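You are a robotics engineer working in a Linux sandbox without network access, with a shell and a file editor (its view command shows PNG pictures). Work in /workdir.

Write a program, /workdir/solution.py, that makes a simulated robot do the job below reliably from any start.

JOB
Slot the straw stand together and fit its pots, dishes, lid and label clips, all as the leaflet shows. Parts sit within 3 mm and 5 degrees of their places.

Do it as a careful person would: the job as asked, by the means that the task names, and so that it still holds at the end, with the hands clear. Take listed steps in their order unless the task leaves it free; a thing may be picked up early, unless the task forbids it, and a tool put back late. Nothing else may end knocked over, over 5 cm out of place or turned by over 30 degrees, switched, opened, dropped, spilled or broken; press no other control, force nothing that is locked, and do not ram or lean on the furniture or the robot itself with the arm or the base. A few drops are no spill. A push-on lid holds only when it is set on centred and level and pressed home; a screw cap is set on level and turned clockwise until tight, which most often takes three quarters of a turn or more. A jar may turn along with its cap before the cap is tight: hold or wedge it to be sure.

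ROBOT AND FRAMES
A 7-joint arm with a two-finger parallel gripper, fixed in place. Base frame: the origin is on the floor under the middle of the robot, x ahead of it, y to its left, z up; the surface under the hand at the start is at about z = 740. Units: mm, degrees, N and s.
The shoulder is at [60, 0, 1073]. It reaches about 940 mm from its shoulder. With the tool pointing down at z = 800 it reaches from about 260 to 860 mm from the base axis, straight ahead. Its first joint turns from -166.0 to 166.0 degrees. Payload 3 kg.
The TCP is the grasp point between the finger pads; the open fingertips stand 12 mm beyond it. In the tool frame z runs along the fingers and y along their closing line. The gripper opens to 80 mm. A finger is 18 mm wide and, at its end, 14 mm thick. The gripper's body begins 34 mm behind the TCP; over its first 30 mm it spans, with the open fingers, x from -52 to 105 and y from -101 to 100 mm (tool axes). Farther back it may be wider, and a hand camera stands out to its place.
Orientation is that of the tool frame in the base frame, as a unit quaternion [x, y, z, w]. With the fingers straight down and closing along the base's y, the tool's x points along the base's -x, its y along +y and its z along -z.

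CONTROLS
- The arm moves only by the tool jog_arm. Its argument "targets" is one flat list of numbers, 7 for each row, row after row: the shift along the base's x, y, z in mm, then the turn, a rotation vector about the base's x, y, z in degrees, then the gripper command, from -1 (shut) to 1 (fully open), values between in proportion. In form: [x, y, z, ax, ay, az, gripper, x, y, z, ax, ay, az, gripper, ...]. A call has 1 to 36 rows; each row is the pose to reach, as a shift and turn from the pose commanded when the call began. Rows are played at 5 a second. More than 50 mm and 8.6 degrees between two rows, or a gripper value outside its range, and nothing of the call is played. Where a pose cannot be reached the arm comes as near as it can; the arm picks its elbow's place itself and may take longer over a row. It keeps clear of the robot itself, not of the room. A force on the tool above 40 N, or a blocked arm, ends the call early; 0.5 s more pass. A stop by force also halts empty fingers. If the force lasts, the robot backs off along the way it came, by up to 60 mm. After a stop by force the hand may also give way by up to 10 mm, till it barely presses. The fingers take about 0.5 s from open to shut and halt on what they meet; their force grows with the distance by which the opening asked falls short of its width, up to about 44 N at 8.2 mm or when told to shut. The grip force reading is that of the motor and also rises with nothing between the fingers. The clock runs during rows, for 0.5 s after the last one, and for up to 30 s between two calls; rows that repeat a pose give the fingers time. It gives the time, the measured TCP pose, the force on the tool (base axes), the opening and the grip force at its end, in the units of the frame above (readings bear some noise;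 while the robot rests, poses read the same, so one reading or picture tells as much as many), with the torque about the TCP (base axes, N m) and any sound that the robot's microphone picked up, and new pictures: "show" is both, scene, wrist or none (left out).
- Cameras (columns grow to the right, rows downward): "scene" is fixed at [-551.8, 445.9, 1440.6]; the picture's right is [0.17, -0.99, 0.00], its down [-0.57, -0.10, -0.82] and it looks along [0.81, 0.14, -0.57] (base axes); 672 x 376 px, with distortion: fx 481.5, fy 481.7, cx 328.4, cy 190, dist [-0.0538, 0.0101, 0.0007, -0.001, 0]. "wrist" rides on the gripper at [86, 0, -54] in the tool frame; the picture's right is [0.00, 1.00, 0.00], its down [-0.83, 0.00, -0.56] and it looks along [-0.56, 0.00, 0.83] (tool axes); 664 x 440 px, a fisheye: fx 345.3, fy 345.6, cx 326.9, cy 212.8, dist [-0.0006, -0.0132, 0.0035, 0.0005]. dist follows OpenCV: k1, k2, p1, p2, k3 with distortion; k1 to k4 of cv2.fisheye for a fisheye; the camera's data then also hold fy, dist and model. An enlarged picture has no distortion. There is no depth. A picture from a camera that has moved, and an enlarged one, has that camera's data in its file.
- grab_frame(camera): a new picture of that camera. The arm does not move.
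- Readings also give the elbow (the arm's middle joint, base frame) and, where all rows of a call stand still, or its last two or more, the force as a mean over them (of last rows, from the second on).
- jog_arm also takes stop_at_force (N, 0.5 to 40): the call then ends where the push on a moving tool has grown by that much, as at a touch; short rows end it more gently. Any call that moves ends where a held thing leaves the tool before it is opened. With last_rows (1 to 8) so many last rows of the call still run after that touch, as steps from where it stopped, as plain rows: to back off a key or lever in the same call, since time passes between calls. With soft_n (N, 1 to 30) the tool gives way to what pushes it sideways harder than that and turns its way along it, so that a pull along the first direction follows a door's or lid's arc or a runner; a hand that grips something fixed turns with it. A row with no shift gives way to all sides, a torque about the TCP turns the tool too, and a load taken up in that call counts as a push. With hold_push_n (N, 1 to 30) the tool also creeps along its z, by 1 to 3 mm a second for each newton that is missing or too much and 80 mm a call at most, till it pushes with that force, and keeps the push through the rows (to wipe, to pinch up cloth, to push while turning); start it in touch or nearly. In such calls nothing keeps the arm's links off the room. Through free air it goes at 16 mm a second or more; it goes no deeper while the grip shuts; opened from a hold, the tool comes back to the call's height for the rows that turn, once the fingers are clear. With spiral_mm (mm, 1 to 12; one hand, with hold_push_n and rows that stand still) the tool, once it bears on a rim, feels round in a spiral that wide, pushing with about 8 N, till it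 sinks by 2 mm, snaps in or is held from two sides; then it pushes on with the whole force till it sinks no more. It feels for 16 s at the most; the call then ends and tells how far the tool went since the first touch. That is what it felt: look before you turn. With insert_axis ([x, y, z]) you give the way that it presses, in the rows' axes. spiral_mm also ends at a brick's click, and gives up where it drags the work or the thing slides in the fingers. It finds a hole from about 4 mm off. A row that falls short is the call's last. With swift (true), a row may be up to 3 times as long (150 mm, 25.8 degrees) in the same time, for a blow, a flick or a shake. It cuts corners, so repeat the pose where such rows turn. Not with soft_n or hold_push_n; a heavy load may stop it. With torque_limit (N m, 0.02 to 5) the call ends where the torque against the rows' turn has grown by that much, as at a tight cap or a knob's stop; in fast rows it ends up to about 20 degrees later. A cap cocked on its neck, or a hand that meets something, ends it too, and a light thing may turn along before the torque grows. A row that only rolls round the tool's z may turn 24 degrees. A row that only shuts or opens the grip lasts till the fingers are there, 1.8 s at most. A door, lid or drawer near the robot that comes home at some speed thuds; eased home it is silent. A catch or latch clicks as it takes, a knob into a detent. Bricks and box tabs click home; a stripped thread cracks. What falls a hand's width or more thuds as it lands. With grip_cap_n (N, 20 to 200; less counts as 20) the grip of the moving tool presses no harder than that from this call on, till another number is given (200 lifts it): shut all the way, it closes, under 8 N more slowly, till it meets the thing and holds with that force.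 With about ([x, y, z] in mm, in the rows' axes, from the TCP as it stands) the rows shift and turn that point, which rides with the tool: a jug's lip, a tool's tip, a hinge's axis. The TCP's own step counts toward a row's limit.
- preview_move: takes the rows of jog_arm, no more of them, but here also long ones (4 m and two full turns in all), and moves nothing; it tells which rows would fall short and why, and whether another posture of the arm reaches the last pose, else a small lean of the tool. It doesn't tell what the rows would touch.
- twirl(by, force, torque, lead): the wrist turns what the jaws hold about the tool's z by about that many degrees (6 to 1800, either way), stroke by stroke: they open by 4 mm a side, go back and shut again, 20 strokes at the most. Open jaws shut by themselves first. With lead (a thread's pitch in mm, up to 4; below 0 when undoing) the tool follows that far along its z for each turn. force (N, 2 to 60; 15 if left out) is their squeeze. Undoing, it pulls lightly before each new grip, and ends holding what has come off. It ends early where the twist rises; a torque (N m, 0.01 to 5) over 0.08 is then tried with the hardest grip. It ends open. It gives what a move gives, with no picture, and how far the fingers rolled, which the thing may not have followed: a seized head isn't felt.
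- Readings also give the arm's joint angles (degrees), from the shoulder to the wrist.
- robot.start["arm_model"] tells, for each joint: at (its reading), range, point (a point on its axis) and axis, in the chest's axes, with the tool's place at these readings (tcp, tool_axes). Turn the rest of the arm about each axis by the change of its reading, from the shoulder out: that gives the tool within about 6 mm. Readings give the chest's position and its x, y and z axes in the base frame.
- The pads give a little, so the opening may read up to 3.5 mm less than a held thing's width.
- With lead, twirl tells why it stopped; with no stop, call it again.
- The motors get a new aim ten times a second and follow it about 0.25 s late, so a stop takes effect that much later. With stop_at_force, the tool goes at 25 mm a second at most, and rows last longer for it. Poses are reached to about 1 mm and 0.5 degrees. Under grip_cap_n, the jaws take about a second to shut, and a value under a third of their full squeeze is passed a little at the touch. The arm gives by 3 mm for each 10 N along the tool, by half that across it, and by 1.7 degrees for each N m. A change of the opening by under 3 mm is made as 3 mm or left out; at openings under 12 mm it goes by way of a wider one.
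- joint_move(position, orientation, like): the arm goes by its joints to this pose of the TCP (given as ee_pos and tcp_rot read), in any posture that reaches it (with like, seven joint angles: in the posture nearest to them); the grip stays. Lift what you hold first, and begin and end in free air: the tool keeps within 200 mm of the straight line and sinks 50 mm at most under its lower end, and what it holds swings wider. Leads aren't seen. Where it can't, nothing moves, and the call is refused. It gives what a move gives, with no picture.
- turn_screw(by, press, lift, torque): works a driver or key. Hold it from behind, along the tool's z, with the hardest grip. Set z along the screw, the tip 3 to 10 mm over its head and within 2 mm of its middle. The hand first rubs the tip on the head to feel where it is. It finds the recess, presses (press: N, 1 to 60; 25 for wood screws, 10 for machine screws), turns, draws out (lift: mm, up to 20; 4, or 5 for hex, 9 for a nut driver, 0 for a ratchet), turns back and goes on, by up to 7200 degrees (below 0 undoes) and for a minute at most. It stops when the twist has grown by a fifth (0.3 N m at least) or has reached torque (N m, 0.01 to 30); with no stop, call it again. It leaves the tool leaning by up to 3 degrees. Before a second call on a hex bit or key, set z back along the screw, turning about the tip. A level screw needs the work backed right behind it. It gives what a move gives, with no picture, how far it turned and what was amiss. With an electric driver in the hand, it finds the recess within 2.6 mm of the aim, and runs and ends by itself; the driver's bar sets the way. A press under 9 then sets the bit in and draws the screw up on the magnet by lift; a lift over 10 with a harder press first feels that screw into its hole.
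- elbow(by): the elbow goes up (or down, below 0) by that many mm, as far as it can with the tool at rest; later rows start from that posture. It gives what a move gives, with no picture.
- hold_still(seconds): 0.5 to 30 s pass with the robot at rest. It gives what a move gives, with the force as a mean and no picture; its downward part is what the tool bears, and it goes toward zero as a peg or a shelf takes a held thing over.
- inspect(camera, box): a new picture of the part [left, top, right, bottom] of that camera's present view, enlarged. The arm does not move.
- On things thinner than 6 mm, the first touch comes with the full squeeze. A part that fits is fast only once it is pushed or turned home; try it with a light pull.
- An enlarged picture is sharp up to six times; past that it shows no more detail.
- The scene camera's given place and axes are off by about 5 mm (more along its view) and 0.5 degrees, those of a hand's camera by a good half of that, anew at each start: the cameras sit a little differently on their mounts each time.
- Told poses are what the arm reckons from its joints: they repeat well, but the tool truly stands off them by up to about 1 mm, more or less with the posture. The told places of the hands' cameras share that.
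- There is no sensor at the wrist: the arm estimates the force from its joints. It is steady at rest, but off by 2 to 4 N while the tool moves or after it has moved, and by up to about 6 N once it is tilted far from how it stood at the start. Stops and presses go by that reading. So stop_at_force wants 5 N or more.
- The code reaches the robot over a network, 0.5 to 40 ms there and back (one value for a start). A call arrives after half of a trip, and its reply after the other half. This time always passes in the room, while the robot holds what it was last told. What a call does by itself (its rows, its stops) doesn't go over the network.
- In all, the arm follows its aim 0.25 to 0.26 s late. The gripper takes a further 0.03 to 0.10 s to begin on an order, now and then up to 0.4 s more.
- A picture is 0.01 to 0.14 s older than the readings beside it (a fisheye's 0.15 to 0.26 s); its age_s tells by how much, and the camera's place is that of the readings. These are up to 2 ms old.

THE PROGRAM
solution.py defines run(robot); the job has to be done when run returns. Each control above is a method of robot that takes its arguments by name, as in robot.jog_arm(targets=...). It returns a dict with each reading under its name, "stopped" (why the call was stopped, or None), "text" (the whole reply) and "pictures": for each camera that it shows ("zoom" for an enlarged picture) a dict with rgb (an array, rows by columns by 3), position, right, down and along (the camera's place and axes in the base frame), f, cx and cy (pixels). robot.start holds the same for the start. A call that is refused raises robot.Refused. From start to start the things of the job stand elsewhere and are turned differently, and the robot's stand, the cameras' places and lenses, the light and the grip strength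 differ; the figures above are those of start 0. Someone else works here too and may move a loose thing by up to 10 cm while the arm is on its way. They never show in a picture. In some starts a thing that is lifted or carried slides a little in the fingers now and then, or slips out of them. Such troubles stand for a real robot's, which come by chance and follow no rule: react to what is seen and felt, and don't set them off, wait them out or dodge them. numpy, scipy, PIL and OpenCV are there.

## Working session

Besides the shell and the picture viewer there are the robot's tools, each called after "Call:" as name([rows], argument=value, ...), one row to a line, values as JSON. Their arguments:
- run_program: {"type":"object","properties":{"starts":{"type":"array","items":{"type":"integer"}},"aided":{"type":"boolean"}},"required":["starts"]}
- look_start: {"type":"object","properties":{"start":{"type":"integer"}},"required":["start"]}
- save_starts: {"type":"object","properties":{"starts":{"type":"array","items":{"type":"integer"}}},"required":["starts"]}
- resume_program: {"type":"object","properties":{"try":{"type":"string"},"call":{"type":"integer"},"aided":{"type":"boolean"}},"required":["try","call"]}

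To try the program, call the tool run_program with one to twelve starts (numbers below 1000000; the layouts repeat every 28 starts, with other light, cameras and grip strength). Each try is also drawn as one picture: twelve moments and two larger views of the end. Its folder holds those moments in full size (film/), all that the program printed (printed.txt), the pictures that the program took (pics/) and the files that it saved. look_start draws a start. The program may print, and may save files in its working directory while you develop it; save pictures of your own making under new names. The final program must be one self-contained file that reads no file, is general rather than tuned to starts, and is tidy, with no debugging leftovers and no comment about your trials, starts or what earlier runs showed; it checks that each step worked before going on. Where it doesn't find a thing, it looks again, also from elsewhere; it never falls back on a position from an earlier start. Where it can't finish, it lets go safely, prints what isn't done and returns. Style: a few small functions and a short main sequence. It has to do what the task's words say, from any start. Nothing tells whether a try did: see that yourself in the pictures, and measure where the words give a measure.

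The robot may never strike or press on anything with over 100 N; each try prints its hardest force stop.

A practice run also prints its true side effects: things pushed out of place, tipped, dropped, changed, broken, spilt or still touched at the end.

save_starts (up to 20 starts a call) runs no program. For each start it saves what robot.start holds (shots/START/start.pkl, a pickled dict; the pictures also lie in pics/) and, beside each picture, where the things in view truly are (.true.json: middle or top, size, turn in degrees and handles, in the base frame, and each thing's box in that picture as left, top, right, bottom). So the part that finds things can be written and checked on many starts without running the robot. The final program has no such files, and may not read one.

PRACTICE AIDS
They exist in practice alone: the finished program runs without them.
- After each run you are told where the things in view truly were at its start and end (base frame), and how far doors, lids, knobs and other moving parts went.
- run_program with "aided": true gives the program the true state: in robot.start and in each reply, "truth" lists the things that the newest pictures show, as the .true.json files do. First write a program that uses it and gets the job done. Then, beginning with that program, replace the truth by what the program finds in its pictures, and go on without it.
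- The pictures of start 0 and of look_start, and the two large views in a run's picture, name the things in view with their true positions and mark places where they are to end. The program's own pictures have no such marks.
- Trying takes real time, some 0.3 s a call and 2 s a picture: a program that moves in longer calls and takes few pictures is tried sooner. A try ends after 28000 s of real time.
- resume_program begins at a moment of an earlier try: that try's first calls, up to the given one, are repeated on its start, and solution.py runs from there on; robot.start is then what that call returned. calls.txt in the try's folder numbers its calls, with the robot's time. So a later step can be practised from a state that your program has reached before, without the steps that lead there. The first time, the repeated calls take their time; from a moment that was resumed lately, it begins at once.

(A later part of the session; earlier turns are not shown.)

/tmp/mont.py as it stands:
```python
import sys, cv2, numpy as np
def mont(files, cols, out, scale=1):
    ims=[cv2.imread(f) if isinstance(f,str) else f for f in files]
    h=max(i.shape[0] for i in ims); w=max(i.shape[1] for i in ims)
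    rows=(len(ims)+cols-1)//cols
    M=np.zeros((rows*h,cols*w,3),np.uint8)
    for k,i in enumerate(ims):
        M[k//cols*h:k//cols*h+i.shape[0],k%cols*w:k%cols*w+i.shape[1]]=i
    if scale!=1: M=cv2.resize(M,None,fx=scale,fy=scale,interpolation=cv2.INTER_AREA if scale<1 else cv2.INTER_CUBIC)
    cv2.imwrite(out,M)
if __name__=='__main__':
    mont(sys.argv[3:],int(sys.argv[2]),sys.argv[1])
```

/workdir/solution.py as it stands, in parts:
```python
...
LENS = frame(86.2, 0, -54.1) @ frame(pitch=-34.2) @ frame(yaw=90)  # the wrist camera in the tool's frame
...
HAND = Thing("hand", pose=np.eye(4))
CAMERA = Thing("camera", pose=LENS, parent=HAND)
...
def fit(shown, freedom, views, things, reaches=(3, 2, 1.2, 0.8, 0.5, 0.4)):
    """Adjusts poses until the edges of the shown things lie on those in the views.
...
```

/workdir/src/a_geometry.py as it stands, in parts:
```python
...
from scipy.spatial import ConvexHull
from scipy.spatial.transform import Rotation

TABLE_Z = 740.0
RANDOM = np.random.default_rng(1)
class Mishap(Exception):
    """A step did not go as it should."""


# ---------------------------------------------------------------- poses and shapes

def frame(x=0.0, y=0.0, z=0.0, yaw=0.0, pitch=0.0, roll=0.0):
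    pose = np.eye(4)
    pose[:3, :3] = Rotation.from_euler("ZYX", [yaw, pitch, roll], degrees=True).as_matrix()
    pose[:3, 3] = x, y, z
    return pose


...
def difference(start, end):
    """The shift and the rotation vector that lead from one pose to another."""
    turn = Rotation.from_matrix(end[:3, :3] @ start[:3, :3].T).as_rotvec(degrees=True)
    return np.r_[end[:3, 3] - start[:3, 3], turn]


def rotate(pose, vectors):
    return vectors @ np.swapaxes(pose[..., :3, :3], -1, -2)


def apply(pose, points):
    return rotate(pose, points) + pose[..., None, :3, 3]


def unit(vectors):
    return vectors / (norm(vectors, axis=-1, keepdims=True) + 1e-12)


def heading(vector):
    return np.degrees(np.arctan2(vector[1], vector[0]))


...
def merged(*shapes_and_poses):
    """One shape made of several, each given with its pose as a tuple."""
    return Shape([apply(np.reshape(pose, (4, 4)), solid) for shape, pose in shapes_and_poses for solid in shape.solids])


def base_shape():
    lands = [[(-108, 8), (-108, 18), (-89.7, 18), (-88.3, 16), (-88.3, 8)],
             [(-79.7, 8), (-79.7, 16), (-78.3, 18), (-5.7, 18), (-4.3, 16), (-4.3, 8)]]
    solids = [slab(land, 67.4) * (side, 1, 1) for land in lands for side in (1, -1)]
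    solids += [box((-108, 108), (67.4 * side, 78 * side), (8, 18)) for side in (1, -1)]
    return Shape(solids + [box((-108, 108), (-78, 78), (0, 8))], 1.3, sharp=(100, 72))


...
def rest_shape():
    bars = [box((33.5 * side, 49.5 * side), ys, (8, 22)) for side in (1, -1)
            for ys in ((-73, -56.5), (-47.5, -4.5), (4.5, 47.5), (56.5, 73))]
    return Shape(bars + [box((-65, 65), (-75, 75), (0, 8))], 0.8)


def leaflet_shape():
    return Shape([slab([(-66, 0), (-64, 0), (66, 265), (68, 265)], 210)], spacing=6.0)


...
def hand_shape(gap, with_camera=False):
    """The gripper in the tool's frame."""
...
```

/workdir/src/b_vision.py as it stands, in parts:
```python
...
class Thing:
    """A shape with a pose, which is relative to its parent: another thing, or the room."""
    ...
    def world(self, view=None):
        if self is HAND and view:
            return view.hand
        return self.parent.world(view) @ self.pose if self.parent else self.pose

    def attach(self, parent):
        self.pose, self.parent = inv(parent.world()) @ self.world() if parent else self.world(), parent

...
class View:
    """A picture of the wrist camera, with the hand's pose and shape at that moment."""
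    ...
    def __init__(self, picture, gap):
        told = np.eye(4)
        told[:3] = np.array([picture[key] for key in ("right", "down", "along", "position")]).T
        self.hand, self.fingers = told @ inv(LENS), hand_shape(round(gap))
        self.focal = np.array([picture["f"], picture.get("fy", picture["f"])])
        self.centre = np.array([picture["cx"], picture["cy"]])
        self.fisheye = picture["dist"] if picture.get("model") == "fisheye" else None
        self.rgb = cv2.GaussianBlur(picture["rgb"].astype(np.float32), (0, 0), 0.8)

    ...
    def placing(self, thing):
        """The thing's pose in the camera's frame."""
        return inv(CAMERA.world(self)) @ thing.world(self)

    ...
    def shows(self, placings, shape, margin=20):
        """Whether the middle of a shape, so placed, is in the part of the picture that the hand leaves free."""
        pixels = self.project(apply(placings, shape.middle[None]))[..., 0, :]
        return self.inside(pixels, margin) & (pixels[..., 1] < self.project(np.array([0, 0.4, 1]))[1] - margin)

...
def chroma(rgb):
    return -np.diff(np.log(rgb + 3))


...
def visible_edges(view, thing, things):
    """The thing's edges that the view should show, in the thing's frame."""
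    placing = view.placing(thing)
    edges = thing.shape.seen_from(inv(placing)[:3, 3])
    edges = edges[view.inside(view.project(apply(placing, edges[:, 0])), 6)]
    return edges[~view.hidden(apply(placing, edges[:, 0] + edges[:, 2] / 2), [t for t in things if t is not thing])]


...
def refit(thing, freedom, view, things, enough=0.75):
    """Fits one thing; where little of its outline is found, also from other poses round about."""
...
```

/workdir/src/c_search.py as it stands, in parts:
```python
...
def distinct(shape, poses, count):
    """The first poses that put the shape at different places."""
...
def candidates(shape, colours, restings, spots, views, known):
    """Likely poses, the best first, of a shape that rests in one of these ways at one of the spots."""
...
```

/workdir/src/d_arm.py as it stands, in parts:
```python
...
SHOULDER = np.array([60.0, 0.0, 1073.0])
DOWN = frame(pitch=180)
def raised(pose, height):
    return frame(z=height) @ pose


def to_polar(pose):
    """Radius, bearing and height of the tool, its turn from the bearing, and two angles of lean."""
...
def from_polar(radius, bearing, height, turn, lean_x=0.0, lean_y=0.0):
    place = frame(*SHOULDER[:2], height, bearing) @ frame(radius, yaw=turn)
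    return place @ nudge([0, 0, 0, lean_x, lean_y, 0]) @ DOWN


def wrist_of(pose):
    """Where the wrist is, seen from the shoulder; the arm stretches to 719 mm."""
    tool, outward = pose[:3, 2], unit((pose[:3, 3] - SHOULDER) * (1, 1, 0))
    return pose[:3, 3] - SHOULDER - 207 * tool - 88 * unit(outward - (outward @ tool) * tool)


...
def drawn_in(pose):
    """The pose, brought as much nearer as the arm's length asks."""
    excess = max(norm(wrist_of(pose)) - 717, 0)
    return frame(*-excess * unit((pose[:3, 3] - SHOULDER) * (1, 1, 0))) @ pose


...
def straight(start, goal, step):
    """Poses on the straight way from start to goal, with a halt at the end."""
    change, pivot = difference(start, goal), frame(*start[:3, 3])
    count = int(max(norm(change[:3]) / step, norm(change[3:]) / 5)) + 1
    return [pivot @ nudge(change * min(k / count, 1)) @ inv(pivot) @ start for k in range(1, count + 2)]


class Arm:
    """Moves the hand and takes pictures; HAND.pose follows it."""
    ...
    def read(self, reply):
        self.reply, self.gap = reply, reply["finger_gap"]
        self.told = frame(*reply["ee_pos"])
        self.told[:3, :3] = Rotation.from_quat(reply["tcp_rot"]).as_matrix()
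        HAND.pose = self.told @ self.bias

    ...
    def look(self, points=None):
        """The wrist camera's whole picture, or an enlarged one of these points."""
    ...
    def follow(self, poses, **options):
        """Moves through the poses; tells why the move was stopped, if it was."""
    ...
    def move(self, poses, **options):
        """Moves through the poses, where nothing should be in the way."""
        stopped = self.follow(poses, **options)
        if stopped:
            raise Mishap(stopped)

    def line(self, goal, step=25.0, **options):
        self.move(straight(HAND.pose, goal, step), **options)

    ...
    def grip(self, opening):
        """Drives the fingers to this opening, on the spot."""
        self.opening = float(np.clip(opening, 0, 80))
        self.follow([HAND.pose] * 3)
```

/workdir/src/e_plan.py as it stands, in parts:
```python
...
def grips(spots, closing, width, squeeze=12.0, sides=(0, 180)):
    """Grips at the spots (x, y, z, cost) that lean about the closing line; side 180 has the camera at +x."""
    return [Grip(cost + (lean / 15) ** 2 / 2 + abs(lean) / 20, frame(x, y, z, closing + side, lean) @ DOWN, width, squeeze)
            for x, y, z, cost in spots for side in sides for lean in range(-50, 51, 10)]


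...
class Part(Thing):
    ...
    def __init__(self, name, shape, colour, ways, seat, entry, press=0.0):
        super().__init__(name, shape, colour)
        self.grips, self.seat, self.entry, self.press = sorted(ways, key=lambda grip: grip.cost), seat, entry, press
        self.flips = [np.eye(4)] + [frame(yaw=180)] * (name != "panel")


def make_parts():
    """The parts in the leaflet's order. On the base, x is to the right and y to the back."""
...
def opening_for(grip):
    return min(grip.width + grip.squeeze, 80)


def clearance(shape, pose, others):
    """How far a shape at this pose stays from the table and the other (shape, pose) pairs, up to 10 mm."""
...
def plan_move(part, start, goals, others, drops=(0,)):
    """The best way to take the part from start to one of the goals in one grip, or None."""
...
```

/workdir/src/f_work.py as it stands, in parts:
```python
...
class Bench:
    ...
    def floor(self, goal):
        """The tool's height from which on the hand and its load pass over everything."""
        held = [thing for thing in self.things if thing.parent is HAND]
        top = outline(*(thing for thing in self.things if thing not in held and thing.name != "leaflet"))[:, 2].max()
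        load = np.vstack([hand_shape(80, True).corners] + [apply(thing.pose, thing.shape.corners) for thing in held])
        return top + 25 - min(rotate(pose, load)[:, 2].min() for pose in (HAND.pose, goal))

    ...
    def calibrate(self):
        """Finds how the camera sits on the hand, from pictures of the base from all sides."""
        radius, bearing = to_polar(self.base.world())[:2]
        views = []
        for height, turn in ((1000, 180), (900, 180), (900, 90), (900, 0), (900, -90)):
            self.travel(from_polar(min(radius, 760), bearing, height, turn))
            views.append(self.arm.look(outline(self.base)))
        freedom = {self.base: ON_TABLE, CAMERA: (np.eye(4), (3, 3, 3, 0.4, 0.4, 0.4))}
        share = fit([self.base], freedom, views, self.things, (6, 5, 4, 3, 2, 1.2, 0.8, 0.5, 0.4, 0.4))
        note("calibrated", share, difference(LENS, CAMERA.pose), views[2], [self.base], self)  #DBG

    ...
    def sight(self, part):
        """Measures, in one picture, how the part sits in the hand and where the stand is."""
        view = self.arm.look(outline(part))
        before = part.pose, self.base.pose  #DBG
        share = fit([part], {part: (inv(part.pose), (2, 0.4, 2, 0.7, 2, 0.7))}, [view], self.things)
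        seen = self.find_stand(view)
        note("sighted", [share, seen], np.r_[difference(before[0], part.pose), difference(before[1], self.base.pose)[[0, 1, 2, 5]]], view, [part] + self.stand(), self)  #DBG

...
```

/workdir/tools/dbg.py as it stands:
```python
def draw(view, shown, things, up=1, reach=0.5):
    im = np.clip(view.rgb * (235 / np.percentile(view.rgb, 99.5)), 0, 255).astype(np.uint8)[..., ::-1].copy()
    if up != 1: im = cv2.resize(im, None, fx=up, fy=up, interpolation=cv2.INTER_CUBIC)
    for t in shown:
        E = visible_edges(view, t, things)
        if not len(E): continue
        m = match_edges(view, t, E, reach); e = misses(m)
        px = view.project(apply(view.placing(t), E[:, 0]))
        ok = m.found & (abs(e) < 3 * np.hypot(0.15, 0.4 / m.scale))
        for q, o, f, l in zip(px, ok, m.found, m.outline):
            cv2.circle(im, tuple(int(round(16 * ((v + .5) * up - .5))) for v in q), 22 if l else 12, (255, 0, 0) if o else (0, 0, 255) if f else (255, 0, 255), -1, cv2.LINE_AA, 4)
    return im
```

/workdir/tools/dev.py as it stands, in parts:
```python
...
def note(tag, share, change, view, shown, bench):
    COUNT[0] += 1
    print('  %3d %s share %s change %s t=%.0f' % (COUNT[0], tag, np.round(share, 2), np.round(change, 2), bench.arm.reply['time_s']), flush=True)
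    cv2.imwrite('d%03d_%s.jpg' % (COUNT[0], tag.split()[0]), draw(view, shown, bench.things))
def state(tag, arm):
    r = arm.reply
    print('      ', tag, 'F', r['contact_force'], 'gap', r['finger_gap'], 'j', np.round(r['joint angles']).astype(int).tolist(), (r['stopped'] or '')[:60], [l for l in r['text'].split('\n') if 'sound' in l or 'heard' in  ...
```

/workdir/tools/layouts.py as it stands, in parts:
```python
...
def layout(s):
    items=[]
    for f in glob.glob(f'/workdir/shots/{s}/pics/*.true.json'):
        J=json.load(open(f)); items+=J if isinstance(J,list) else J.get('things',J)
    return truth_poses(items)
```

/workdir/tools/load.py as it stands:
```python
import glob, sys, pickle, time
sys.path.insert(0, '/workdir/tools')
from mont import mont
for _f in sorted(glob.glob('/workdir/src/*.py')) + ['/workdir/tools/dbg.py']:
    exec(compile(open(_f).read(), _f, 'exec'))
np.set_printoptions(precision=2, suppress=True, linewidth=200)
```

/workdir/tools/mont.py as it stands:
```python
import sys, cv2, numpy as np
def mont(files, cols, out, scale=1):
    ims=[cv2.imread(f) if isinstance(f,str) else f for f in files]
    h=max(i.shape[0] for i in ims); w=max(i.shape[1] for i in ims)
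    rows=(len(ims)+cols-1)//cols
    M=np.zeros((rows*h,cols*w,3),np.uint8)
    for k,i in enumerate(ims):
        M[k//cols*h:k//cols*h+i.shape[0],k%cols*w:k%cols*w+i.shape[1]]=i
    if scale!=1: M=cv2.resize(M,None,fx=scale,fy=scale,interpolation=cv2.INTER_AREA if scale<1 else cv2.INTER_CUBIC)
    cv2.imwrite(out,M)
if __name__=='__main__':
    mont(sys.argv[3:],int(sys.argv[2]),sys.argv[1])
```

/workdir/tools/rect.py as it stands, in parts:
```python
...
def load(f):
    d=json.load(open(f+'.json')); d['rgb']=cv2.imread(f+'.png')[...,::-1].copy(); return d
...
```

```bash
cd /workdir && cat > /tmp/c.py <<'E'
exec(open('tools/load.py').read()); exec(open('tools/layouts.py').read())
parts={p.name:p for p in make_parts()}
for s in range(20):
    T=layout(s)
    print(s,' '.join('%s r%.0f a%.0f'%(n,to_polar(P)[0],(heading(P[:,0])-to_polar(P)[1]+90)%180-90) for n in T for P in T[n] if to_polar(P)[0]>785))
T=layout(7); d=parts['dish']
for P in T['dish']:
  if to_polar(P)[0]>850:
    R=sorted(((norm(wrist_of(P@g.pose)),g) for g in d.grips),key=lambda x:x[0])
    for st,g in R[:40]:
        print(round(st),g.width,g.pose[:3,3],to_polar(g.pose)[3:].round(),to_polar(P@g.pose).round(),round(clearance(hand_shape(opening_for(g),True),P@g.pose,[(d.shape,P)]),1))
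E
python3 /tmp/c.py
```

```text
0 
1 dish r814 a49 yellow pot r859 a4
2 yellow clip r790 a-14
3 tall board r786 a-51
4 tall board r804 a-82
5 
6 tall board r807 a-51 yellow clip r806 a18
7 dish r894 a-63
8 
9 medium board r787 a-37 tall board r820 a-40 board rest r787 a-37
10 dish r818 a77 lid r794 a-66
11 
12 
13 
14 yellow pot r823 a84
15 green pot r815 a-74 dish r854 a-54 green clip r785 a-84 yellow pot r839 a81
16 
17 dish r820 a17 yellow pot r835 a29 yellow clip r795 a51
18 tall board r795 a-74
19 dish r864 a-11 green clip r823 a57
701 2.7 [-35.65  -3.    48.  ] [88. -0. 50.] [876.  31. 788. 205.  -0.  50.] 0.2
701 2.7 [-35.65  -3.    48.  ] [-92.   0. -50.] [876.  31. 788.  25.   0. -50.] -2.3
706 2.7 [-35.65   0.    41.  ] [90. -0. 50.] [878.  31. 781. 205.  -0.  50.] -3.3
706 2.7 [-35.65   0.    41.  ] [-90.   0. -50.] [878.  31. 781.  25.   0. -50.] -9.3
706 2.7 [-35.65   3.    48.  ] [92. -0. 50.] [881.  31. 788. 205.  -0.  50.] -1.3
706 2.7 [-35.65   3.    48.  ] [-88.   0. -50.] [881.  31. 788.  25.   0. -50.] -2.3
707 2.7 [-35.65  -3.    48.  ] [88.  0. 40.] [876.  31. 788. 205.  -0.  40.] 1.6
707 2.7 [-35.65  -3.    48.  ] [-92.  -0. -40.] [876.  31. 788.  25.  -0. -40.] 1.6
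711 2.7 [-35.65   0.    41.  ] [-90.  -0. -40.] [878.  31. 781.  25.  -0. -40.] -1.2
711 2.7 [-35.65   0.    41.  ] [90.  0. 40.] [878.  31. 781. 205.  -0.  40.] -1.2
712 2.7 [-35.65   3.    48.  ] [-88.  -0. -40.] [881.  31. 788.  25.  -0. -40.] -0.9
712 2.7 [-35.65   3.    48.  ] [92.  0. 40.] [881.  31. 788. 205.  -0.  40.] -0.9
717 74 [ 0. -6. 40.] [-96.   0. -50.] [889.  28. 780.  28.   0. -50.] -10.3
717 74 [ 0. -6. 40.] [84. -0. 50.] [889.  28. 780. 208.  -0.  50.] 2.9
719 2.7 [-35.65  -3.    48.  ] [-92.  -0. -30.] [876.  31. 788.  25.  -0. -30.] 2.7
719 2.7 [-35.65  -3.    48.  ] [88.  0. 30.] [876.  31. 788. 205.  -0.  30.] 2.7
720 39.6 [ 0.  0. 48.] [90. -0. 50.] [894.  29. 788. 207.  -0.  50.] 1.0
720 39.6 [ 0.  0. 48.] [-90.   0. -50.] [894.  29. 788.  27.   0. -50.] -2.3
721 39.6 [ 0.  0. 45.] [90. -0. 50.] [894.  29. 785. 207.  -0.  50.] -0.6
721 39.6 [ 0.  0. 45.] [-90.   0. -50.] [894.  29. 785.  27.   0. -50.] -5.3
722 74 [ 0.  0. 40.] [90. -0. 50.] [894.  29. 780. 207.  -0.  50.] 2.4
722 74 [ 0.  0. 40.] [-90.   0. -50.] [894.  29. 780.  27.   0. -50.] -10.3
723 74 [ 0. -6. 40.] [84.  0. 40.] [889.  28. 780. 208.  -0.  40.] 2.9
723 74 [ 0. -6. 40.] [-96.  -0. -40.] [889.  28. 780.  28.  -0. -40.] 2.9
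723 2.7 [-35.65   0.    41.  ] [-90.  -0. -30.] [878.  31. 781.  25.  -0. -30.] 1.0
723 2.7 [-35.65   0.    41.  ] [90.  0. 30.] [878.  31. 781. 205.  -0.  30.] 1.0
724 2.7 [-35.65   3.    48.  ] [-88.  -0. -30.] [881.  31. 788.  25.  -0. -30.] -1.0
724 2.7 [-35.65   3.    48.  ] [92.  0. 30.] [881.  31. 788. 205.  -0.  30.] -1.0
726 39.6 [ 0.  0. 48.] [-90.  -0. -40.] [894.  29. 788.  27.  -0. -40.] 0.6
726 39.6 [ 0.  0. 48.] [90.  0. 40.] [894.  29. 788. 207.  -0.  40.] 0.6
727 39.6 [ 0.  0. 45.] [-90.  -0. -40.] [894.  29. 785.  27.  -0. -40.] 0.5
727 39.6 [ 0.  0. 45.] [90.  0. 40.] [894.  29. 785. 207.  -0.  40.] 0.5
727 74 [ 0.  6. 40.] [-84.   0. -50.] [899.  29. 780.  27.   0. -50.] -10.3
727 74 [ 0.  6. 40.] [96. -0. 50.] [899.  29. 780. 207.  -0.  50.] 3.0
728 74 [ 0.  0. 40.] [-90.  -0. -40.] [894.  29. 780.  27.  -0. -40.] 2.6
728 74 [ 0.  0. 40.] [90.  0. 40.] [894.  29. 780. 207.  -0.  40.] 2.6
733 74 [ 0.  6. 40.] [-84.  -0. -40.] [899.  29. 780.  27.  -0. -40.] 2.7
733 74 [ 0.  6. 40.] [96.  0. 40.] [899.  29. 780. 207.  -0.  40.] 2.7
735 74 [ 0. -6. 40.] [-96.  -0. -30.] [889.  28. 780.  28.  -0. -30.] 2.7
735 74 [ 0. -6. 40.] [84.  0. 30.] [889.  28. 780. 208.  -0.  30.] 2.7
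```

```bash
cd /workdir && rm src/f_work.py && sed -i 's/for lean in range(-50, 51, 10)/for lean in range(-50, 51, 5)/' src/e_plan.py && cat > src/f_bench.py <<'E'


# ---------------------------------------------------------------- keeping track of the things

UPRIGHT = [np.eye(4)]
ON_TABLE = (np.eye(4), (5, 5, 0.3, 0.05, 0.05, 5))
IN_SEAT = (np.eye(4), (1.5, 1.5, 3, 1.5, 1.5, 1))
FOUND, SEEN = 0.3, 0.55  # the least score of a search, and the least share of an outline, that count


def outline(*things):
    return np.vstack([apply(thing.world(), thing.shape.corners) for thing in things])


def middle_of(thing):
    return apply(thing.world(), thing.shape.middle[None])[0]


def spots_round(middle, radius, step=10):
    grid = np.mgrid[-radius:radius:step, -radius:radius:step].reshape(2, -1).T
    return middle[:2] + grid[norm(grid, axis=1) < radius]


def restings(shape):
    """The poses in which the shape can lie on a level top, with its middle over the origin."""
    hull, poses = ConvexHull(shape.corners), []
    for plane in np.unique(hull.equations.round(3), axis=0):
        face = shape.corners[abs(shape.corners @ plane[:3] + plane[3]) < 0.6]
        foot = shape.middle - (shape.middle @ plane[:3] + plane[3]) * plane[:3]
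        pose = np.eye(4)
        pose[:3, :3] = Rotation.align_vectors([[0, 0, -1]], [plane[:3]])[0].as_matrix()
        pose[:3, 3] = -rotate(pose, foot)
        flat = apply(pose, face)[:, :2].astype(np.float32)
        if cv2.pointPolygonTest(cv2.convexHull(flat), (0, 0), True) > 3:
            poses.append(pose)
    return poses


class Bench:
    """The arm, and what is known of the things on the table."""

    def __init__(self, robot):
        self.arm, self.parts, self.things = Arm(robot), make_parts(), []
        self.base = Thing("base", base_shape(), "wood")
        self.leaflet = Thing("leaflet", leaflet_shape(), "white")
        self.rests = [Thing(f"{kind} rest", rest_shape(), "black") for kind in ("panel", "board")]
        for k, part in enumerate(self.parts[:6]):
            part.parent, part.pose = self.rests[k // 3], frame(0, 52 - 52 * (k % 3), 8)
        scene = robot.start["pictures"]["scene"]
        eye, along = np.array(scene["position"]), np.array(scene["along"])
        self.bearing = heading(eye + along * (TABLE_Z - eye[2]) / along[2] - SHOULDER)

    def group(self, thing):
        return [thing] + [part for part in self.parts if part.parent is thing]

    def others(self, *things):
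        return [(other.shape, other.world()) for other in self.things if other not in things]

    def floor(self, goal):
        """The tool's height from which on the hand and its load pass over everything."""
        held = [part for part in self.parts if part.parent is HAND]
        top = outline(*(thing for thing in self.things if thing not in held + [self.leaflet]))[:, 2].max()
        load = np.vstack([hand_shape(80, True).corners] + [apply(part.pose, part.shape.corners) for part in held])
        return max(top, TABLE_Z + 100) + 25 - min(rotate(pose, load)[:, 2].min() for pose in (HAND.pose, goal))

    def travel(self, goal):
        self.arm.travel(goal, self.floor(goal))

    def sweep(self, radius, shift):
        """Pictures of the whole table, and spots all over it."""
        views = []
        for bearing in self.bearing + shift + np.arange(-48, 49, 16):
            self.arm.travel(from_polar(radius, bearing, 1110, 90, 12, 24), 1050)
            views.append(self.arm.look())
        spots = spots_round(SHOULDER, 1150)
        offsets = spots - SHOULDER[:2]
        return views, spots[(norm(offsets, axis=1) > 300) & (abs(heading(offsets.T) - self.bearing) < 62)]

    def search(self, thing, views, spots, ways=UPRIGHT, least=FOUND):
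        """Looks for a thing together with what stands on it; tells whether it was found."""
        group = self.group(thing)
        shown = [member for member in group if member not in self.rests] or group
        shape = merged(*((t.shape, tuple((np.eye(4) if t is thing else t.pose).ravel())) for t in shown))
        known = [other for other in self.things if other not in group]
        spots = spots[(norm(spots - SHOULDER[:2], axis=1) < 960) | (thing is self.leaflet)]
        poses, merits = candidates(shape, {member.colour for member in shown}, ways, spots, views, known)
        log("search", thing.name, merits.round(2), to_polar(poses[0])[:3].round())  #DBG
        if merits[0] < least:
            return False
        thing.pose, thing.parent, self.things = poses[0], None, known + group
        return True

    def find(self, things, views, spots):
        """Finds each of the things, from elsewhere where these views don't show it."""
        for thing in things:
            places = [(560, -3), (700, 13)]
            while not self.search(thing, views, spots, least=0.15 if thing is self.leaflet else FOUND):
                if not places:
                    raise Mishap(f"the {thing.name} is not to be seen")
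                views, spots = self.sweep(*places.pop())

    def calibrate(self):
        """Finds how the camera sits on the hand, from pictures of the base from all sides."""
        radius, bearing = to_polar(self.base.world())[:2]
        views = []
        for height, turn in ((1000, 180), (900, 180), (900, 90), (900, 0), (900, -90)):
            self.travel(from_polar(min(radius, 760), bearing, height, turn))
            views.append(self.arm.look(outline(self.base)))
        freedom = {self.base: ON_TABLE, CAMERA: (np.eye(4), (3, 3, 3, 0.4, 0.4, 0.4))}
        share = fit([self.base], freedom, views, self.things, (8, 6, 5, 4, 3, 2, 1.2, 0.8, 0.5, 0.4, 0.4))
        note("calibrated", share, difference(LENS, CAMERA.pose), views[2], [self.base], self)  #DBG
        return share > 0.7

    def survey(self):
        """Finds all things, and calibrates the camera on the way."""
        for radius, shift in ((640, 5), (600, 13), (680, -3)):
            CAMERA.pose, self.things = LENS, []
            views, spots = self.sweep(radius, shift)
            View.cast = chroma(np.median(np.vstack([view.rgb[20:280, 200:460] for view in views]), (0, 1)))
            self.find([*self.rests[::-1], self.base], views, spots)
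            if self.calibrate():
                return self.find([*self.rests, *self.parts[6:8], *self.parts[10:], self.leaflet, *self.parts[8:10]], views, spots)
        raise Mishap("the base is not to be seen clearly")

    def look_at(self, thing, tool):
        """Brings the camera over the thing, with the hand turned like this tool pose."""
        slant = rotate(tool, np.array([-0.4, 0, 0.92]))
        pose = frame(*middle_of(thing) - (tool @ LENS)[:3, 3]) @ tool
        distance = max(2.5 * thing.shape.radius, 170, (pose[2, 3] - self.floor(tool)) / slant[2])
        self.arm.opening = 80
        self.travel(frame(*-distance * slant) @ pose)

    def settle(self, thing, view, without=None, reaches=(3, 2, 1.2, 0.8, 0.5, 0.4)):
        """Fits a thing that stands on the table, with what it carries."""
        thing.pose = frame(*thing.pose[:2, 3], TABLE_Z, heading(thing.pose[:, 0]))
        shown = [member for member in self.group(thing) if member is not without]
        return fit(shown, {thing: ON_TABLE}, [view], self.things, reaches)

    def refresh(self, view):
        """Follows up the things in view, in case one has been moved."""
        for thing in [t for t in self.things if not t.parent and t is not self.leaflet and t.pose[2, 2] > 0.9]:
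            if view.shows(view.placing(thing), thing.shape, 30) and len(visible_edges(view, thing, self.things)) > 40:
                before = thing.pose
                share = self.settle(thing, view, reaches=(5, 3, 2, 1.2))
                log("refresh", thing.name, round(share, 2), difference(before, thing.pose)[[0, 1, 5]])  #DBG
                if share < SEEN:
                    self.search(thing, [view], spots_round(before[:3, 3], 130))
                    if self.settle(thing, view, reaches=(5, 3, 2, 1.2)) < max(share + 0.15, SEEN):
                        thing.pose = before
                    log("refreshed", thing.name, difference(before, thing.pose)[[0, 1, 5]])  #DBG

    def hunt(self, thing, near, wide):
        """Looks for a thing that is not where it was, however it lies: near a point, or on the whole table."""
        self.arm.opening = 80
        radius, bearing = to_polar(frame(*near))[:2]
        views, spots = [], spots_round(near, 200)
        for turn, lean in ((0, 10), (90, 20), (180, 10)):
            self.travel(from_polar(np.clip(radius, 450, 760), bearing, 990, turn, 0, lean))
            views.append(self.arm.look())
        if wide:
            more, spots = self.sweep(640, RANDOM.uniform(-3, 13))
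            views += more
        ways = restings(thing.shape) if thing in self.parts else UPRIGHT
        return self.search(thing, views, spots, ways + [frame(z=8)] * (thing in self.parts[:6]))

    def measure(self, part):
        """Measures from close by where a loose part stands."""
        view, before = self.arm.look(outline(part)), part.pose
        level = inv(part.world()) @ frame(*middle_of(part))
        share = refit(part, (level, (2, 2, 0.3, 0.1, 0.1, 2)), view, self.things)
        note("measured", share, difference(before, part.pose), view, [part], self)  #DBG
        if share < SEEN:
            part.pose = before
            raise Lost(part, "it is not where it was")

    def find_stand(self, view, without=None):
        """Measures where the stand is."""
        before = self.base.pose
        share = self.settle(self.base, view, without)
        if share < SEEN:
            self.base.pose = before
            self.refresh(self.arm.look())
            share = self.settle(self.base, view, without)
        note("stand", share, difference(before, self.base.pose)[[0, 1, 2, 5]], view, self.group(self.base), self)  #DBG
        if share < SEEN:
            raise Lost(self.base, "the stand is not where it was")

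    def sight(self, part):
        """Measures, in one picture, how the part sits in the hand and where the stand is."""
        view, before = self.arm.look(outline(part, self.base)), part.pose
        share = refit(part, (inv(part.pose), (1, 0.3, 1, 0.5, 1, 0.5)), view, self.things)
        note("in hand", share, difference(before, part.pose), view, [part], self)  #DBG
        if share < 0.4:
            raise Lost(part, "it is not in the hand")
        self.find_stand(view)

    def check(self, part, seat):
        """Measures how a part sits in the stand; tells by how much it is off its seat."""
        tools = [self.base.world() @ frame(yaw=yaw) @ DOWN for yaw in (55, 125)]
        self.look_at(part, min(tools, key=lambda tool: abs(to_polar(tool)[3] - 45)))
        view = self.arm.look(outline(part, self.base))
        self.find_stand(view, part)
        share = refit(part, IN_SEAT, view, self.things, SEEN + 0.1)
        note("checked", share, difference(seat, part.pose), view, [part], self)  #DBG
        if share < SEEN:
            raise Lost(part, "it is not in its place")
        return difference(seat, part.pose)
E
cat > src/g_work.py <<'E'


# ---------------------------------------------------------------- the work

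def plan_fitting(bench, part, start=None):
    """The best way to take the part into its seat in one grip, or None."""
    goals = [bench.base.world() @ part.seat @ flip for flip in part.flips]
    return plan_move(part, part.world() if start is None else start, goals, bench.others(part), part.drops)


def free_places(bench, part):
    """A few roomy places for the part, among the things and so surely on the table."""
    feet = np.array([thing.world()[:2, 3] for thing in bench.things if not thing.parent and thing is not part], np.float32)
    spots = np.array([spot for spot in spots_round(feet.mean(0), 600, 20)
                      if cv2.pointPolygonTest(cv2.convexHull(feet), tuple(spot), True) > 10])
    taken = np.vstack([apply(pose, shape.edges[::4, 0])[:, :2] for shape, pose in bench.others(part)])
    room = cdist(spots, taken).min(1) - norm(part.shape.corners[:, :2], axis=1).max()
    merit = np.minimum(room, 70) - abs(norm(spots - SHOULDER[:2], axis=1) - 560) / 8 - 100 * (room < 15)
    return distinct(part.shape, np.array([frame(*spots[k], TABLE_Z) for k in np.argsort(-merit)[:30:5]]), 3)


def plan_stopover(bench, part):
    """The best way to set the part down where it is easier to take on."""
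    best, least = None, np.inf
    for place, yaw in product(free_places(bench, part), range(0, 360, 30)):
        goal = place @ frame(yaw=yaw)
        first = plan_move(part, part.world(), [goal], bench.others(part))
        if first and first.cost < least:
            second = plan_fitting(bench, part, goal)
            cost = first.cost + (second.cost if second else 40)
            if cost < least:
                best, least = first, cost
    if not best:
        raise Mishap("the hand can't get at it")
    return best


def layout_cost(bench, pose):
    """How hard the whole job is with the base at this pose."""
    before, total = [(thing, thing.pose, thing.parent) for thing in bench.things], 0
    bench.base.pose = pose
    handy = from_polar(550, bench.bearing, TABLE_Z + 400, 0) @ DOWN
    for part in bench.parts:
        plan = plan_fitting(bench, part)
        seated = pose @ part.seat
        total += plan.cost if plan else 15 if plan_move(part, seated, [seated], bench.others(part), part.drops) else 60
        part.pose, part.parent = part.seat, bench.base
    for thing, thing.pose, thing.parent in before:
        pass
    return total


def arrange(bench):
    """Chooses which side of the base is the front; tells how far to draw the base in, if the arm is too short."""
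    here, inward = bench.base.pose, frame(*-43 * unit((bench.base.pose[:3, 3] - SHOULDER) * (1, 1, 0)))
    options = [(0, np.eye(4))] + [(20 + abs(yaw) / 5, inv(here) @ inward @ here @ frame(yaw=yaw)) for yaw in (0, 15, -15)]
    best = np.inf, None, None
    for (extra, shift), flip in product(options, (frame(), frame(yaw=180))):
        others = bench.others(bench.base)
        if extra < best[0] - 25 and (not extra or clearance(bench.base.shape, raised(here @ shift, 5), others) > 4):
            cost = extra + layout_cost(bench, here @ shift @ flip)
            log("arrange", extra, round(cost, 1))  #DBG
            if cost < best[0]:
                best = cost, here @ flip, flip @ shift @ flip if extra else None
    _, bench.base.pose, shift = best
    return shift


def pick(bench, part, grip):
    """Grips the part and lifts it off."""
    arm = bench.arm
    arm.opening = opening_for(grip)
    bench.travel(raised(part.world() @ grip.pose, 35))
    bench.measure(part)
    tool = part.world() @ grip.pose
    arm.move(straight(HAND.pose, raised(tool, 30), 8) + straight(raised(tool, 30), tool, 8), stop_at_force=10)
    arm.grip(grip.width - grip.squeeze)
    state("gripped", arm)  #DBG
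    if abs(arm.gap - grip.width) > 4.5:
        arm.grip(opening_for(grip))
        raise Mishap("the fingers missed it")
    part.attach(HAND)
    arm.line(drawn_in(raised(HAND.pose, 25)), 8)


def release(bench, part, grip, parent=None):
    """Lets the part go and lifts the hand off it."""
    part.attach(parent)
    bench.arm.grip(opening_for(grip))
    bench.arm.line(drawn_in(raised(HAND.pose, 35)), 10)


def set_down(bench, part, grip, goal):
    """Stands the held part on the table."""
    tool = goal @ inv(part.pose)
    bench.travel(raised(tool, 25))
    bench.arm.follow(straight(HAND.pose, raised(tool, -8), 4), stop_at_force=7)
    state("set down %s" % difference(tool, HAND.pose).round(2), bench.arm)  #DBG
    release(bench, part, grip)
    part.pose = frame(*part.pose[:2, 3], TABLE_Z, heading(part.pose[:, 0]))


def ways_in(part, drop):
    """Ways into a seat, as poses relative to it. A panel goes corner first and up to the groove's end."""
    if part.name != "panel":
        return [[frame(z=part.entry + 6), frame(z=drop or -8)]]
    steps = ((-3, 16, 5), (-3, 4, 5), (1.5, 4, 5), (2.2, 4, 2.5), (3, 4, 0), (3, -8, 0))
    return [[frame(end * (67 + along), 0, height, pitch=end * tip) @ frame(-67 * end) for along, height, tip in steps]
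            for end in (1, -1)]


def insert(bench, part, seat, drop):
    """Lines the held part up over its seat and lowers it in."""
    def tool_at(offset):
        return bench.base.world() @ seat @ offset @ inv(part.pose)

    def height():
        return HAND.pose[2, 3] - tool_at(frame(z=drop))[2, 3]

    arm = bench.arm
    way = min(ways_in(part, drop), key=lambda way: norm(wrist_of(tool_at(way[0]))))
    bench.travel(raised(tool_at(way[0]), max(bench.floor(tool_at(way[0])) - tool_at(way[0])[2, 3], 0)))
    bench.sight(part)
    for _ in range(4):
        for _ in range(3):
            arm.line(tool_at(way[0]))
            bench.sight(part)
            if norm(difference(HAND.pose, tool_at(way[0]))) < 1.5:
                break
        stops = [HAND.pose] + [tool_at(offset) for offset in way]
        arm.feel([pose for start, end in zip(stops, stops[1:]) for pose in straight(start, end, 4)], 10)
        state("lowered %s" % difference(tool_at(np.eye(4)), HAND.pose).round(2), arm)  #DBG
        if part.press and height() < part.entry - 2:
            arm.feel(straight(HAND.pose, tool_at(frame(z=-15)), 3), part.press)
            state("pressed %s" % difference(tool_at(np.eye(4)), HAND.pose).round(2), arm)  #DBG
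        if height() < 2:
            return
        arm.line(raised(HAND.pose, tool_at(way[0])[2, 3] - HAND.pose[2, 3]), 8)
    raise Mishap("it does not go in")


def install(bench, part, shift):
    """Takes one part to its seat, by way of a handier place if need be, and checks how it sits."""
    for _ in range(3):
        plan = plan_fitting(bench, part)
        direct, plan = bool(plan), plan or plan_stopover(bench, part)
        bench.look_at(part, part.world() @ plan.grip.pose)
        before = part.world()
        bench.refresh(bench.arm.look())
        if norm(difference(before, part.world())) > 10:
            continue
        log("==", part.name, direct, round(plan.cost, 1), plan.grip.width, to_polar(plan.grip.pose)[5].round(), plan.grip.pose[:3, 3], plan.drop, to_polar(part.world() @ plan.grip.pose).round(), to_polar(plan.goal @ plan.grip.pose).round())  #DBG
        seat = min((part.seat @ flip for flip in part.flips), key=lambda seat: norm(difference(bench.base.world() @ seat, plan.goal)))
        bench.grip = plan.grip
        pick(bench, part, plan.grip)
        if not direct:
            set_down(bench, part, plan.grip, plan.goal)
            continue
        insert(bench, part, seat, plan.drop)
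        if shift is not None:
            bench.arm.line(bench.base.pose @ shift @ inv(bench.base.pose) @ HAND.pose, 4, stop_at_force=15)
            bench.base.pose = bench.base.pose @ shift
        release(bench, part, plan.grip, bench.base)
        part.pose = seat
        off = bench.check(part, seat)
        if norm(off[:3]) > 2.8 or norm(off[3:]) > 4:
            log("NOT HOME", part.name)  #DBG
        part.pose = seat
        return
    raise Mishap("it could not be taken")


def recover(bench, part, trouble, wide):
    """Frees the hand after a mishap and finds again what was lost."""
    lost = trouble.thing if isinstance(trouble, Lost) else None
    near = middle_of(lost or part)
    if part.parent is HAND and lost is not part:
        set_down(bench, part, bench.grip, free_places(bench, part)[0] @ frame(yaw=heading(part.world()[:, 0])))
    if part.parent is HAND:
        part.attach(None)
    if lost:
        bench.hunt(lost, near, wide)


def run(robot):
    bench = Bench(robot)
    done = []
    try:
        bench.survey()
        shift = arrange(bench)
        for part in bench.parts:
            for attempt in range(4):
                try:
                    install(bench, part, None if done else shift)
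                    break
                except Mishap as trouble:
                    print(f"{part.name}: {trouble}")
                    recover(bench, part, trouble, attempt > 1)
            else:
                raise Mishap(f"the {part.name} could not be fitted")
            done.append(part)
    except (Mishap, robot.Refused) as trouble:
        print(f"Stopped: {trouble}. Not fitted:", ", ".join(part.name for part in bench.parts if part not in done))
    bench.arm.line(drawn_in(raised(HAND.pose, 1050 - HAND.pose[2, 3])))
E
python3 - <<'E'
p='/workdir/src/a_geometry.py'; s=open(p).read()
s=s.replace('''    """A step did not go as it should."""
''','''    """A step did not go as it should."""


class Lost(Mishap):
    """A thing is not where it was thought to be."""

    def __init__(self, thing, message):
        super().__init__(message)
        self.thing = thing
''')
s=s.replace("from scipy.spatial.transform","from scipy.spatial.distance import cdist\nfrom scipy.spatial.transform")
open(p,'w').write(s)
p='/workdir/src/e_plan.py'; s=open(p).read()
s=s.replace('''        self.flips = [np.eye(4)] + [frame(yaw=180)] * (name != "panel")
''','''        self.flips = [np.eye(4)] + [frame(yaw=180)] * (name != "panel")
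        self.drops = (0, 20, 26) if name == "medium board" else (0,)
''')
open(p,'w').write(s)
E
grep -n "stopped\|leaves\|slip" runs/0*/printed.txt | grep -v "changed by as much" | head
```

```text
runs/002_start0/printed.txt:1:{'stopped': None, 'text': 'time_s: 0.0\nee_pos: [443.2, 310.9, 1062.7]\ntcp_rot: [0.0, 1.0, -0.001, 0.0]\ncontact_force: [0.0, 0.0, 0.0]\nmoment: [0.0, 0.0, 0.0]\nfinger_gap: 79.9\ngrip_force: 0.0\njoint angles: [39.0, -8.6, 0.1, 129.8, 0.0, 58.9, 39.1]\nelbow: [86.9, 21.9, 1398.0]\nchest position: [0.1, -0.1, 1073.0]\nchest axes: [[1.0, -0.0002, 0.0], [0.0002, 1.0, 0.0], [0.0, 0.0, 1.0]]', 'time_s': 0.0, 'ee_pos': [443.2, 310.9, 1062.7], 'tcp_rot': [0.0, 1.0, -0.001, 0.0], 'contact_force': [0.0, 0.0, 0.0], 'moment': [0.0, 0.0, 0.0], 'finger_gap': 79.9, 'grip_force': 0.0, 'joint angles': [39.0, -8.6, 0.1, 129.8, 0.0, 58.9, 39.1], 'elbow': [86.9, 21.9, 1398.0], 'chest position': [0.1, -0.1, 1073.0], 'chest axes': [[1.0, -0.0002, 0.0], [0.0002, 1.0, 0.0], [0.0, 0.0, 1.0]], 'truth': [{'name': 'stand base', 'centre': [457.0, 560.0, 749.0], 'size': [216.0, 156.0, 18.0], 'yaw': -155.0, 'tilt': 0, 'foot_top_z': [740.0, 758.0]}, {'name': 'cross panel', 'centre': [189.0, 699.0, 798.0], 'size': [8.0, 134.0, 100.0], 'yaw': -66.0, 'tilt': 0, 'foot_top_z': [748.0, 848.0]}, {'name': 'low slotted board', 'centre': [532.0, 290.0, 766.0], 'size': [204.0, 8.0, 36.0], 'yaw': -46.0, 'tilt': 0, 'foot_top_z': [748.0, 784.0]}, {'name': 'cross panel', 'centre': [211.0, 651.0, 798.0], 'size': [8.0, 134.0, 100.0], 'yaw': -66.0, 'tilt': 0, 'foot_top_z': [748.0, 848.0]}, {'name': 'medium slotted board', 'centre': [570.0, 326.0, 781.0], 'size': [204.0, 8.0, 66.0], 'yaw': -46.0, 'tilt': 0, 'foot_top_z': [748.0, 814.0]}, {'name': 'cross panel', 'centre': [232.0, 604.0, 798.0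], 'size': [8.0, 134.0, 100.0], 'yaw': -66.0, 'tilt': 0, 'foot_top_z': [748.0, 848.0]}, {'name': 'tall slotted board', 'centre': [607.0, 362.0, 808.0], 'size': [204.0, 8.0, 120.0], 'yaw': -46.0, 'tilt': 0, 'foot_top_z': [748.0, 868.0]}, {'name': 'green straw pot', 'centre': [180.0, 395.0, 790.0], 'size': [74.0, 52.0, 100.0], 'yaw': -9.0, 'tilt': 0, 'foot_top_z': [740.0, 840.0]}, {'name': 'sugar dish', 'centre': [361.0, 210.0, 763.0], 'size': [74.0, 36.0, 46.0], 'yaw': 155.0, 'tilt': 0, 'foot_top_z': [740.0, 786.0]}, {'name': 'green label clip', 'centre': [-18.0, 641.0, 757.0], 'size': [62.0, 15.0, 34.0], 'yaw': 144.0, 'tilt': 0, 'foot_top_z': [740.0, 774.0]}, {'name': 'yellow straw pot', 'centre': [108.0, 760.0, 790.0], 'size': [74.0, 52.0, 100.0], 'yaw': 125.0, 'tilt': 0, 'foot_top_z': [740.0, 840.0]}, {'name': 'sugar dish', 'centre': [270.0, 455.0, 763.0], 'size': [74.0, 36.0, 46.0], 'yaw': -32.0, 'tilt': 0, 'foot_top_z': [740.0, 786.0]}, {'name': 'yellow label clip', 'centre': [34.0, 680.0, 757.0], 'size': [62.0, 15.0, 34.0], 'yaw': -126.0, 'tilt': 0, 'foot_top_z': [740.0, 774.0]}, {'name': 'dish lid', 'centre': [299.0, 288.0, 754.0], 'size': [74.0, 36.0, 29.0], 'yaw': -68.0, 'tilt': 0, 'foot_top_z': [740.0, 769.0]}, {'name': 'board rest', 'centre': [570.0, 326.0, 751.0], 'size': [130.0, 150.0, 22.0], 'yaw': -46.0, 'tilt': 0, 'foot_top_z': [740.0, 762.0]}], 'arm_model': {'at': [39.02, -8.61, 0.06, 129.76, -0.03, 58.89, 39.05], 'range': [[-164.0, 164.0], [-99.0, 99.0], [-164.0, 164.0], [6.0, 174.0], [-164.0, 164.0], [-33.0, 179.0], [-209.0, 119.0]], 'point': [[60.0, 0.0, 0.0], [60.0, 0.0, 0.0], [23.2, -29.8, 312.4], [86.6, 21.6, 324.8], [374.8, 255.7, 196.8], [374.8, 255.7, 196.8], [443.1, 311.1, 89.7]], 'axis': [[0.0, 0.0, 1.0], [-0.6296, 0.777, 0.0], [-0.1163, -0.0942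, 0.9887], [-0.6303, 0.7763, -0.0001], [0.6644, 0.5394, -0.5173], [-0.6305, 0.7762, -0.0006], [-0.0001, -0.0009, -1.0]], 'slides': [False, False, False, False, False, False, False], 'tcp': [443.1, 311.0, -10.3], 'tool_axes': [[-1.0, -0.0006, 0.0001], [-0.0006, 1.0, -0.0009], [-0.0001, -0.0009, -1.0]]}}
runs/008_start0/printed.txt:31:    raise Mishap(f"the move was stopped: {stopped}")
runs/008_start0/printed.txt:32:<run_path>.Mishap: the move was stopped: stopped in row 12: the force on the tool passed its limit at 40 N (the readings are from after the stop); the commanded pose is now the measured one
runs/009_start7/printed.txt:37:{'stopped': None, 'text': 'would fall short: row 1 (row 1: the arm is stretched; short by 184.0 mm and 0.0 degrees; no clear posture reaches the last pose from here)', 'would fall short': 'row 1 (row 1: the arm is stretched; short by 184.0 mm and 0.0 degrees; no clear posture reaches the last pose from here)', 'truth': [{'name': 'stand base', 'centre': [598.0, 344.0, 749.0], 'size': [216.0, 156.0, 18.0], 'yaw': 139.0, 'tilt': 0, 'foot_top_z': [740.0, 758.0]}, {'name': 'cross panel', 'centre': [389.0, 537.0, 798.0], 'size': [8.0, 134.0, 100.0], 'yaw': -42.0, 'tilt': 0, 'foot_top_z': [748.0, 848.0]}, {'name': 'low slotted board', 'centre': [744.0, 96.0, 766.0], 'size': [204.0, 8.0, 36.0], 'yaw': -52.0, 'tilt': 0, 'foot_top_z': [748.0, 784.0]}, {'name': 'cross panel', 'centre': [427.0, 502.0, 798.0], 'size': [8.0, 134.0, 100.0], 'yaw': -42.0, 'tilt': 0, 'foot_top_z': [748.0, 848.0]}, {'name': 'medium slotted board', 'centre': [785.0, 129.0, 781.0], 'size': [204.0, 8.0, 66.0], 'yaw': -52.0, 'tilt': 0, 'foot_top_z': [748.0, 814.0]}, {'name': 'cross panel', 'centre': [466.0, 467.0, 798.0], 'size': [8.0, 134.0, 100.0], 'yaw': -42.0, 'tilt': 0, 'foot_top_z':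 [748.0, 848.0]}, {'name': 'tall slotted board', 'centre': [825.0, 161.0, 808.0], 'size': [204.0, 8.0, 120.0], 'yaw': -52.0, 'tilt': 0, 'foot_top_z': [748.0, 868.0]}, {'name': 'green straw pot', 'centre': [266.0, 471.0, 790.0], 'size': [74.0, 52.0, 100.0], 'yaw': -87.0, 'tilt': 0, 'foot_top_z': [740.0, 840.0]}, {'name': 'sugar dish', 'centre': [451.0, 252.0, 763.0], 'size': [74.0, 36.0, 46.0], 'yaw': -137.0, 'tilt': 0, 'foot_top_z': [740.0, 786.0]}, {'name': 'green label clip', 'centre': [574.0, 568.0, 757.0], 'size': [62.0, 15.0, 34.0], 'yaw': -29.0, 'tilt': 0, 'foot_top_z': [740.0, 774.0]}, {'name': 'yellow straw pot', 'centre': [453.0, 653.0, 790.0], 'size': [74.0, 52.0, 100.0], 'yaw': -139.0, 'tilt': 0, 'foot_top_z': [740.0, 840.0]}, {'name': 'sugar dish', 'centre': [845.0, 428.0, 763.0], 'size': [74.0, 36.0, 46.0], 'yaw': -34.0, 'tilt': 0, 'foot_top_z': [740.0, 786.0]}, {'name': 'yellow label clip', 'centre': [387.0, 352.0, 757.0], 'size': [62.0, 15.0, 34.0], 'yaw': -11.0, 'tilt': 0, 'foot_top_z': [740.0, 774.0]}, {'name': 'dish lid', 'centre': [568.0, 186.0, 754.0], 'size': [74.0, 36.0, 29.0], 'yaw': 144.0, 'tilt': 0, 'foot_top_z': [740.0, 769.0]}, {'name': 'board rest', 'centre': [785.0, 129.0, 751.0], 'size': [130.0, 150.0, 22.0], 'yaw': -52.0, 'tilt': 0, 'foot_top_z': [740.0, 762.0]}, {'name': 'panel rest', 'centre': [427.0, 502.0, 751.0], 'size': [130.0, 150.0, 22.0], 'yaw': 48.0, 'tilt': 0, 'foot_top_z': [740.0, 762.0]}], 'pictures': {}}
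```

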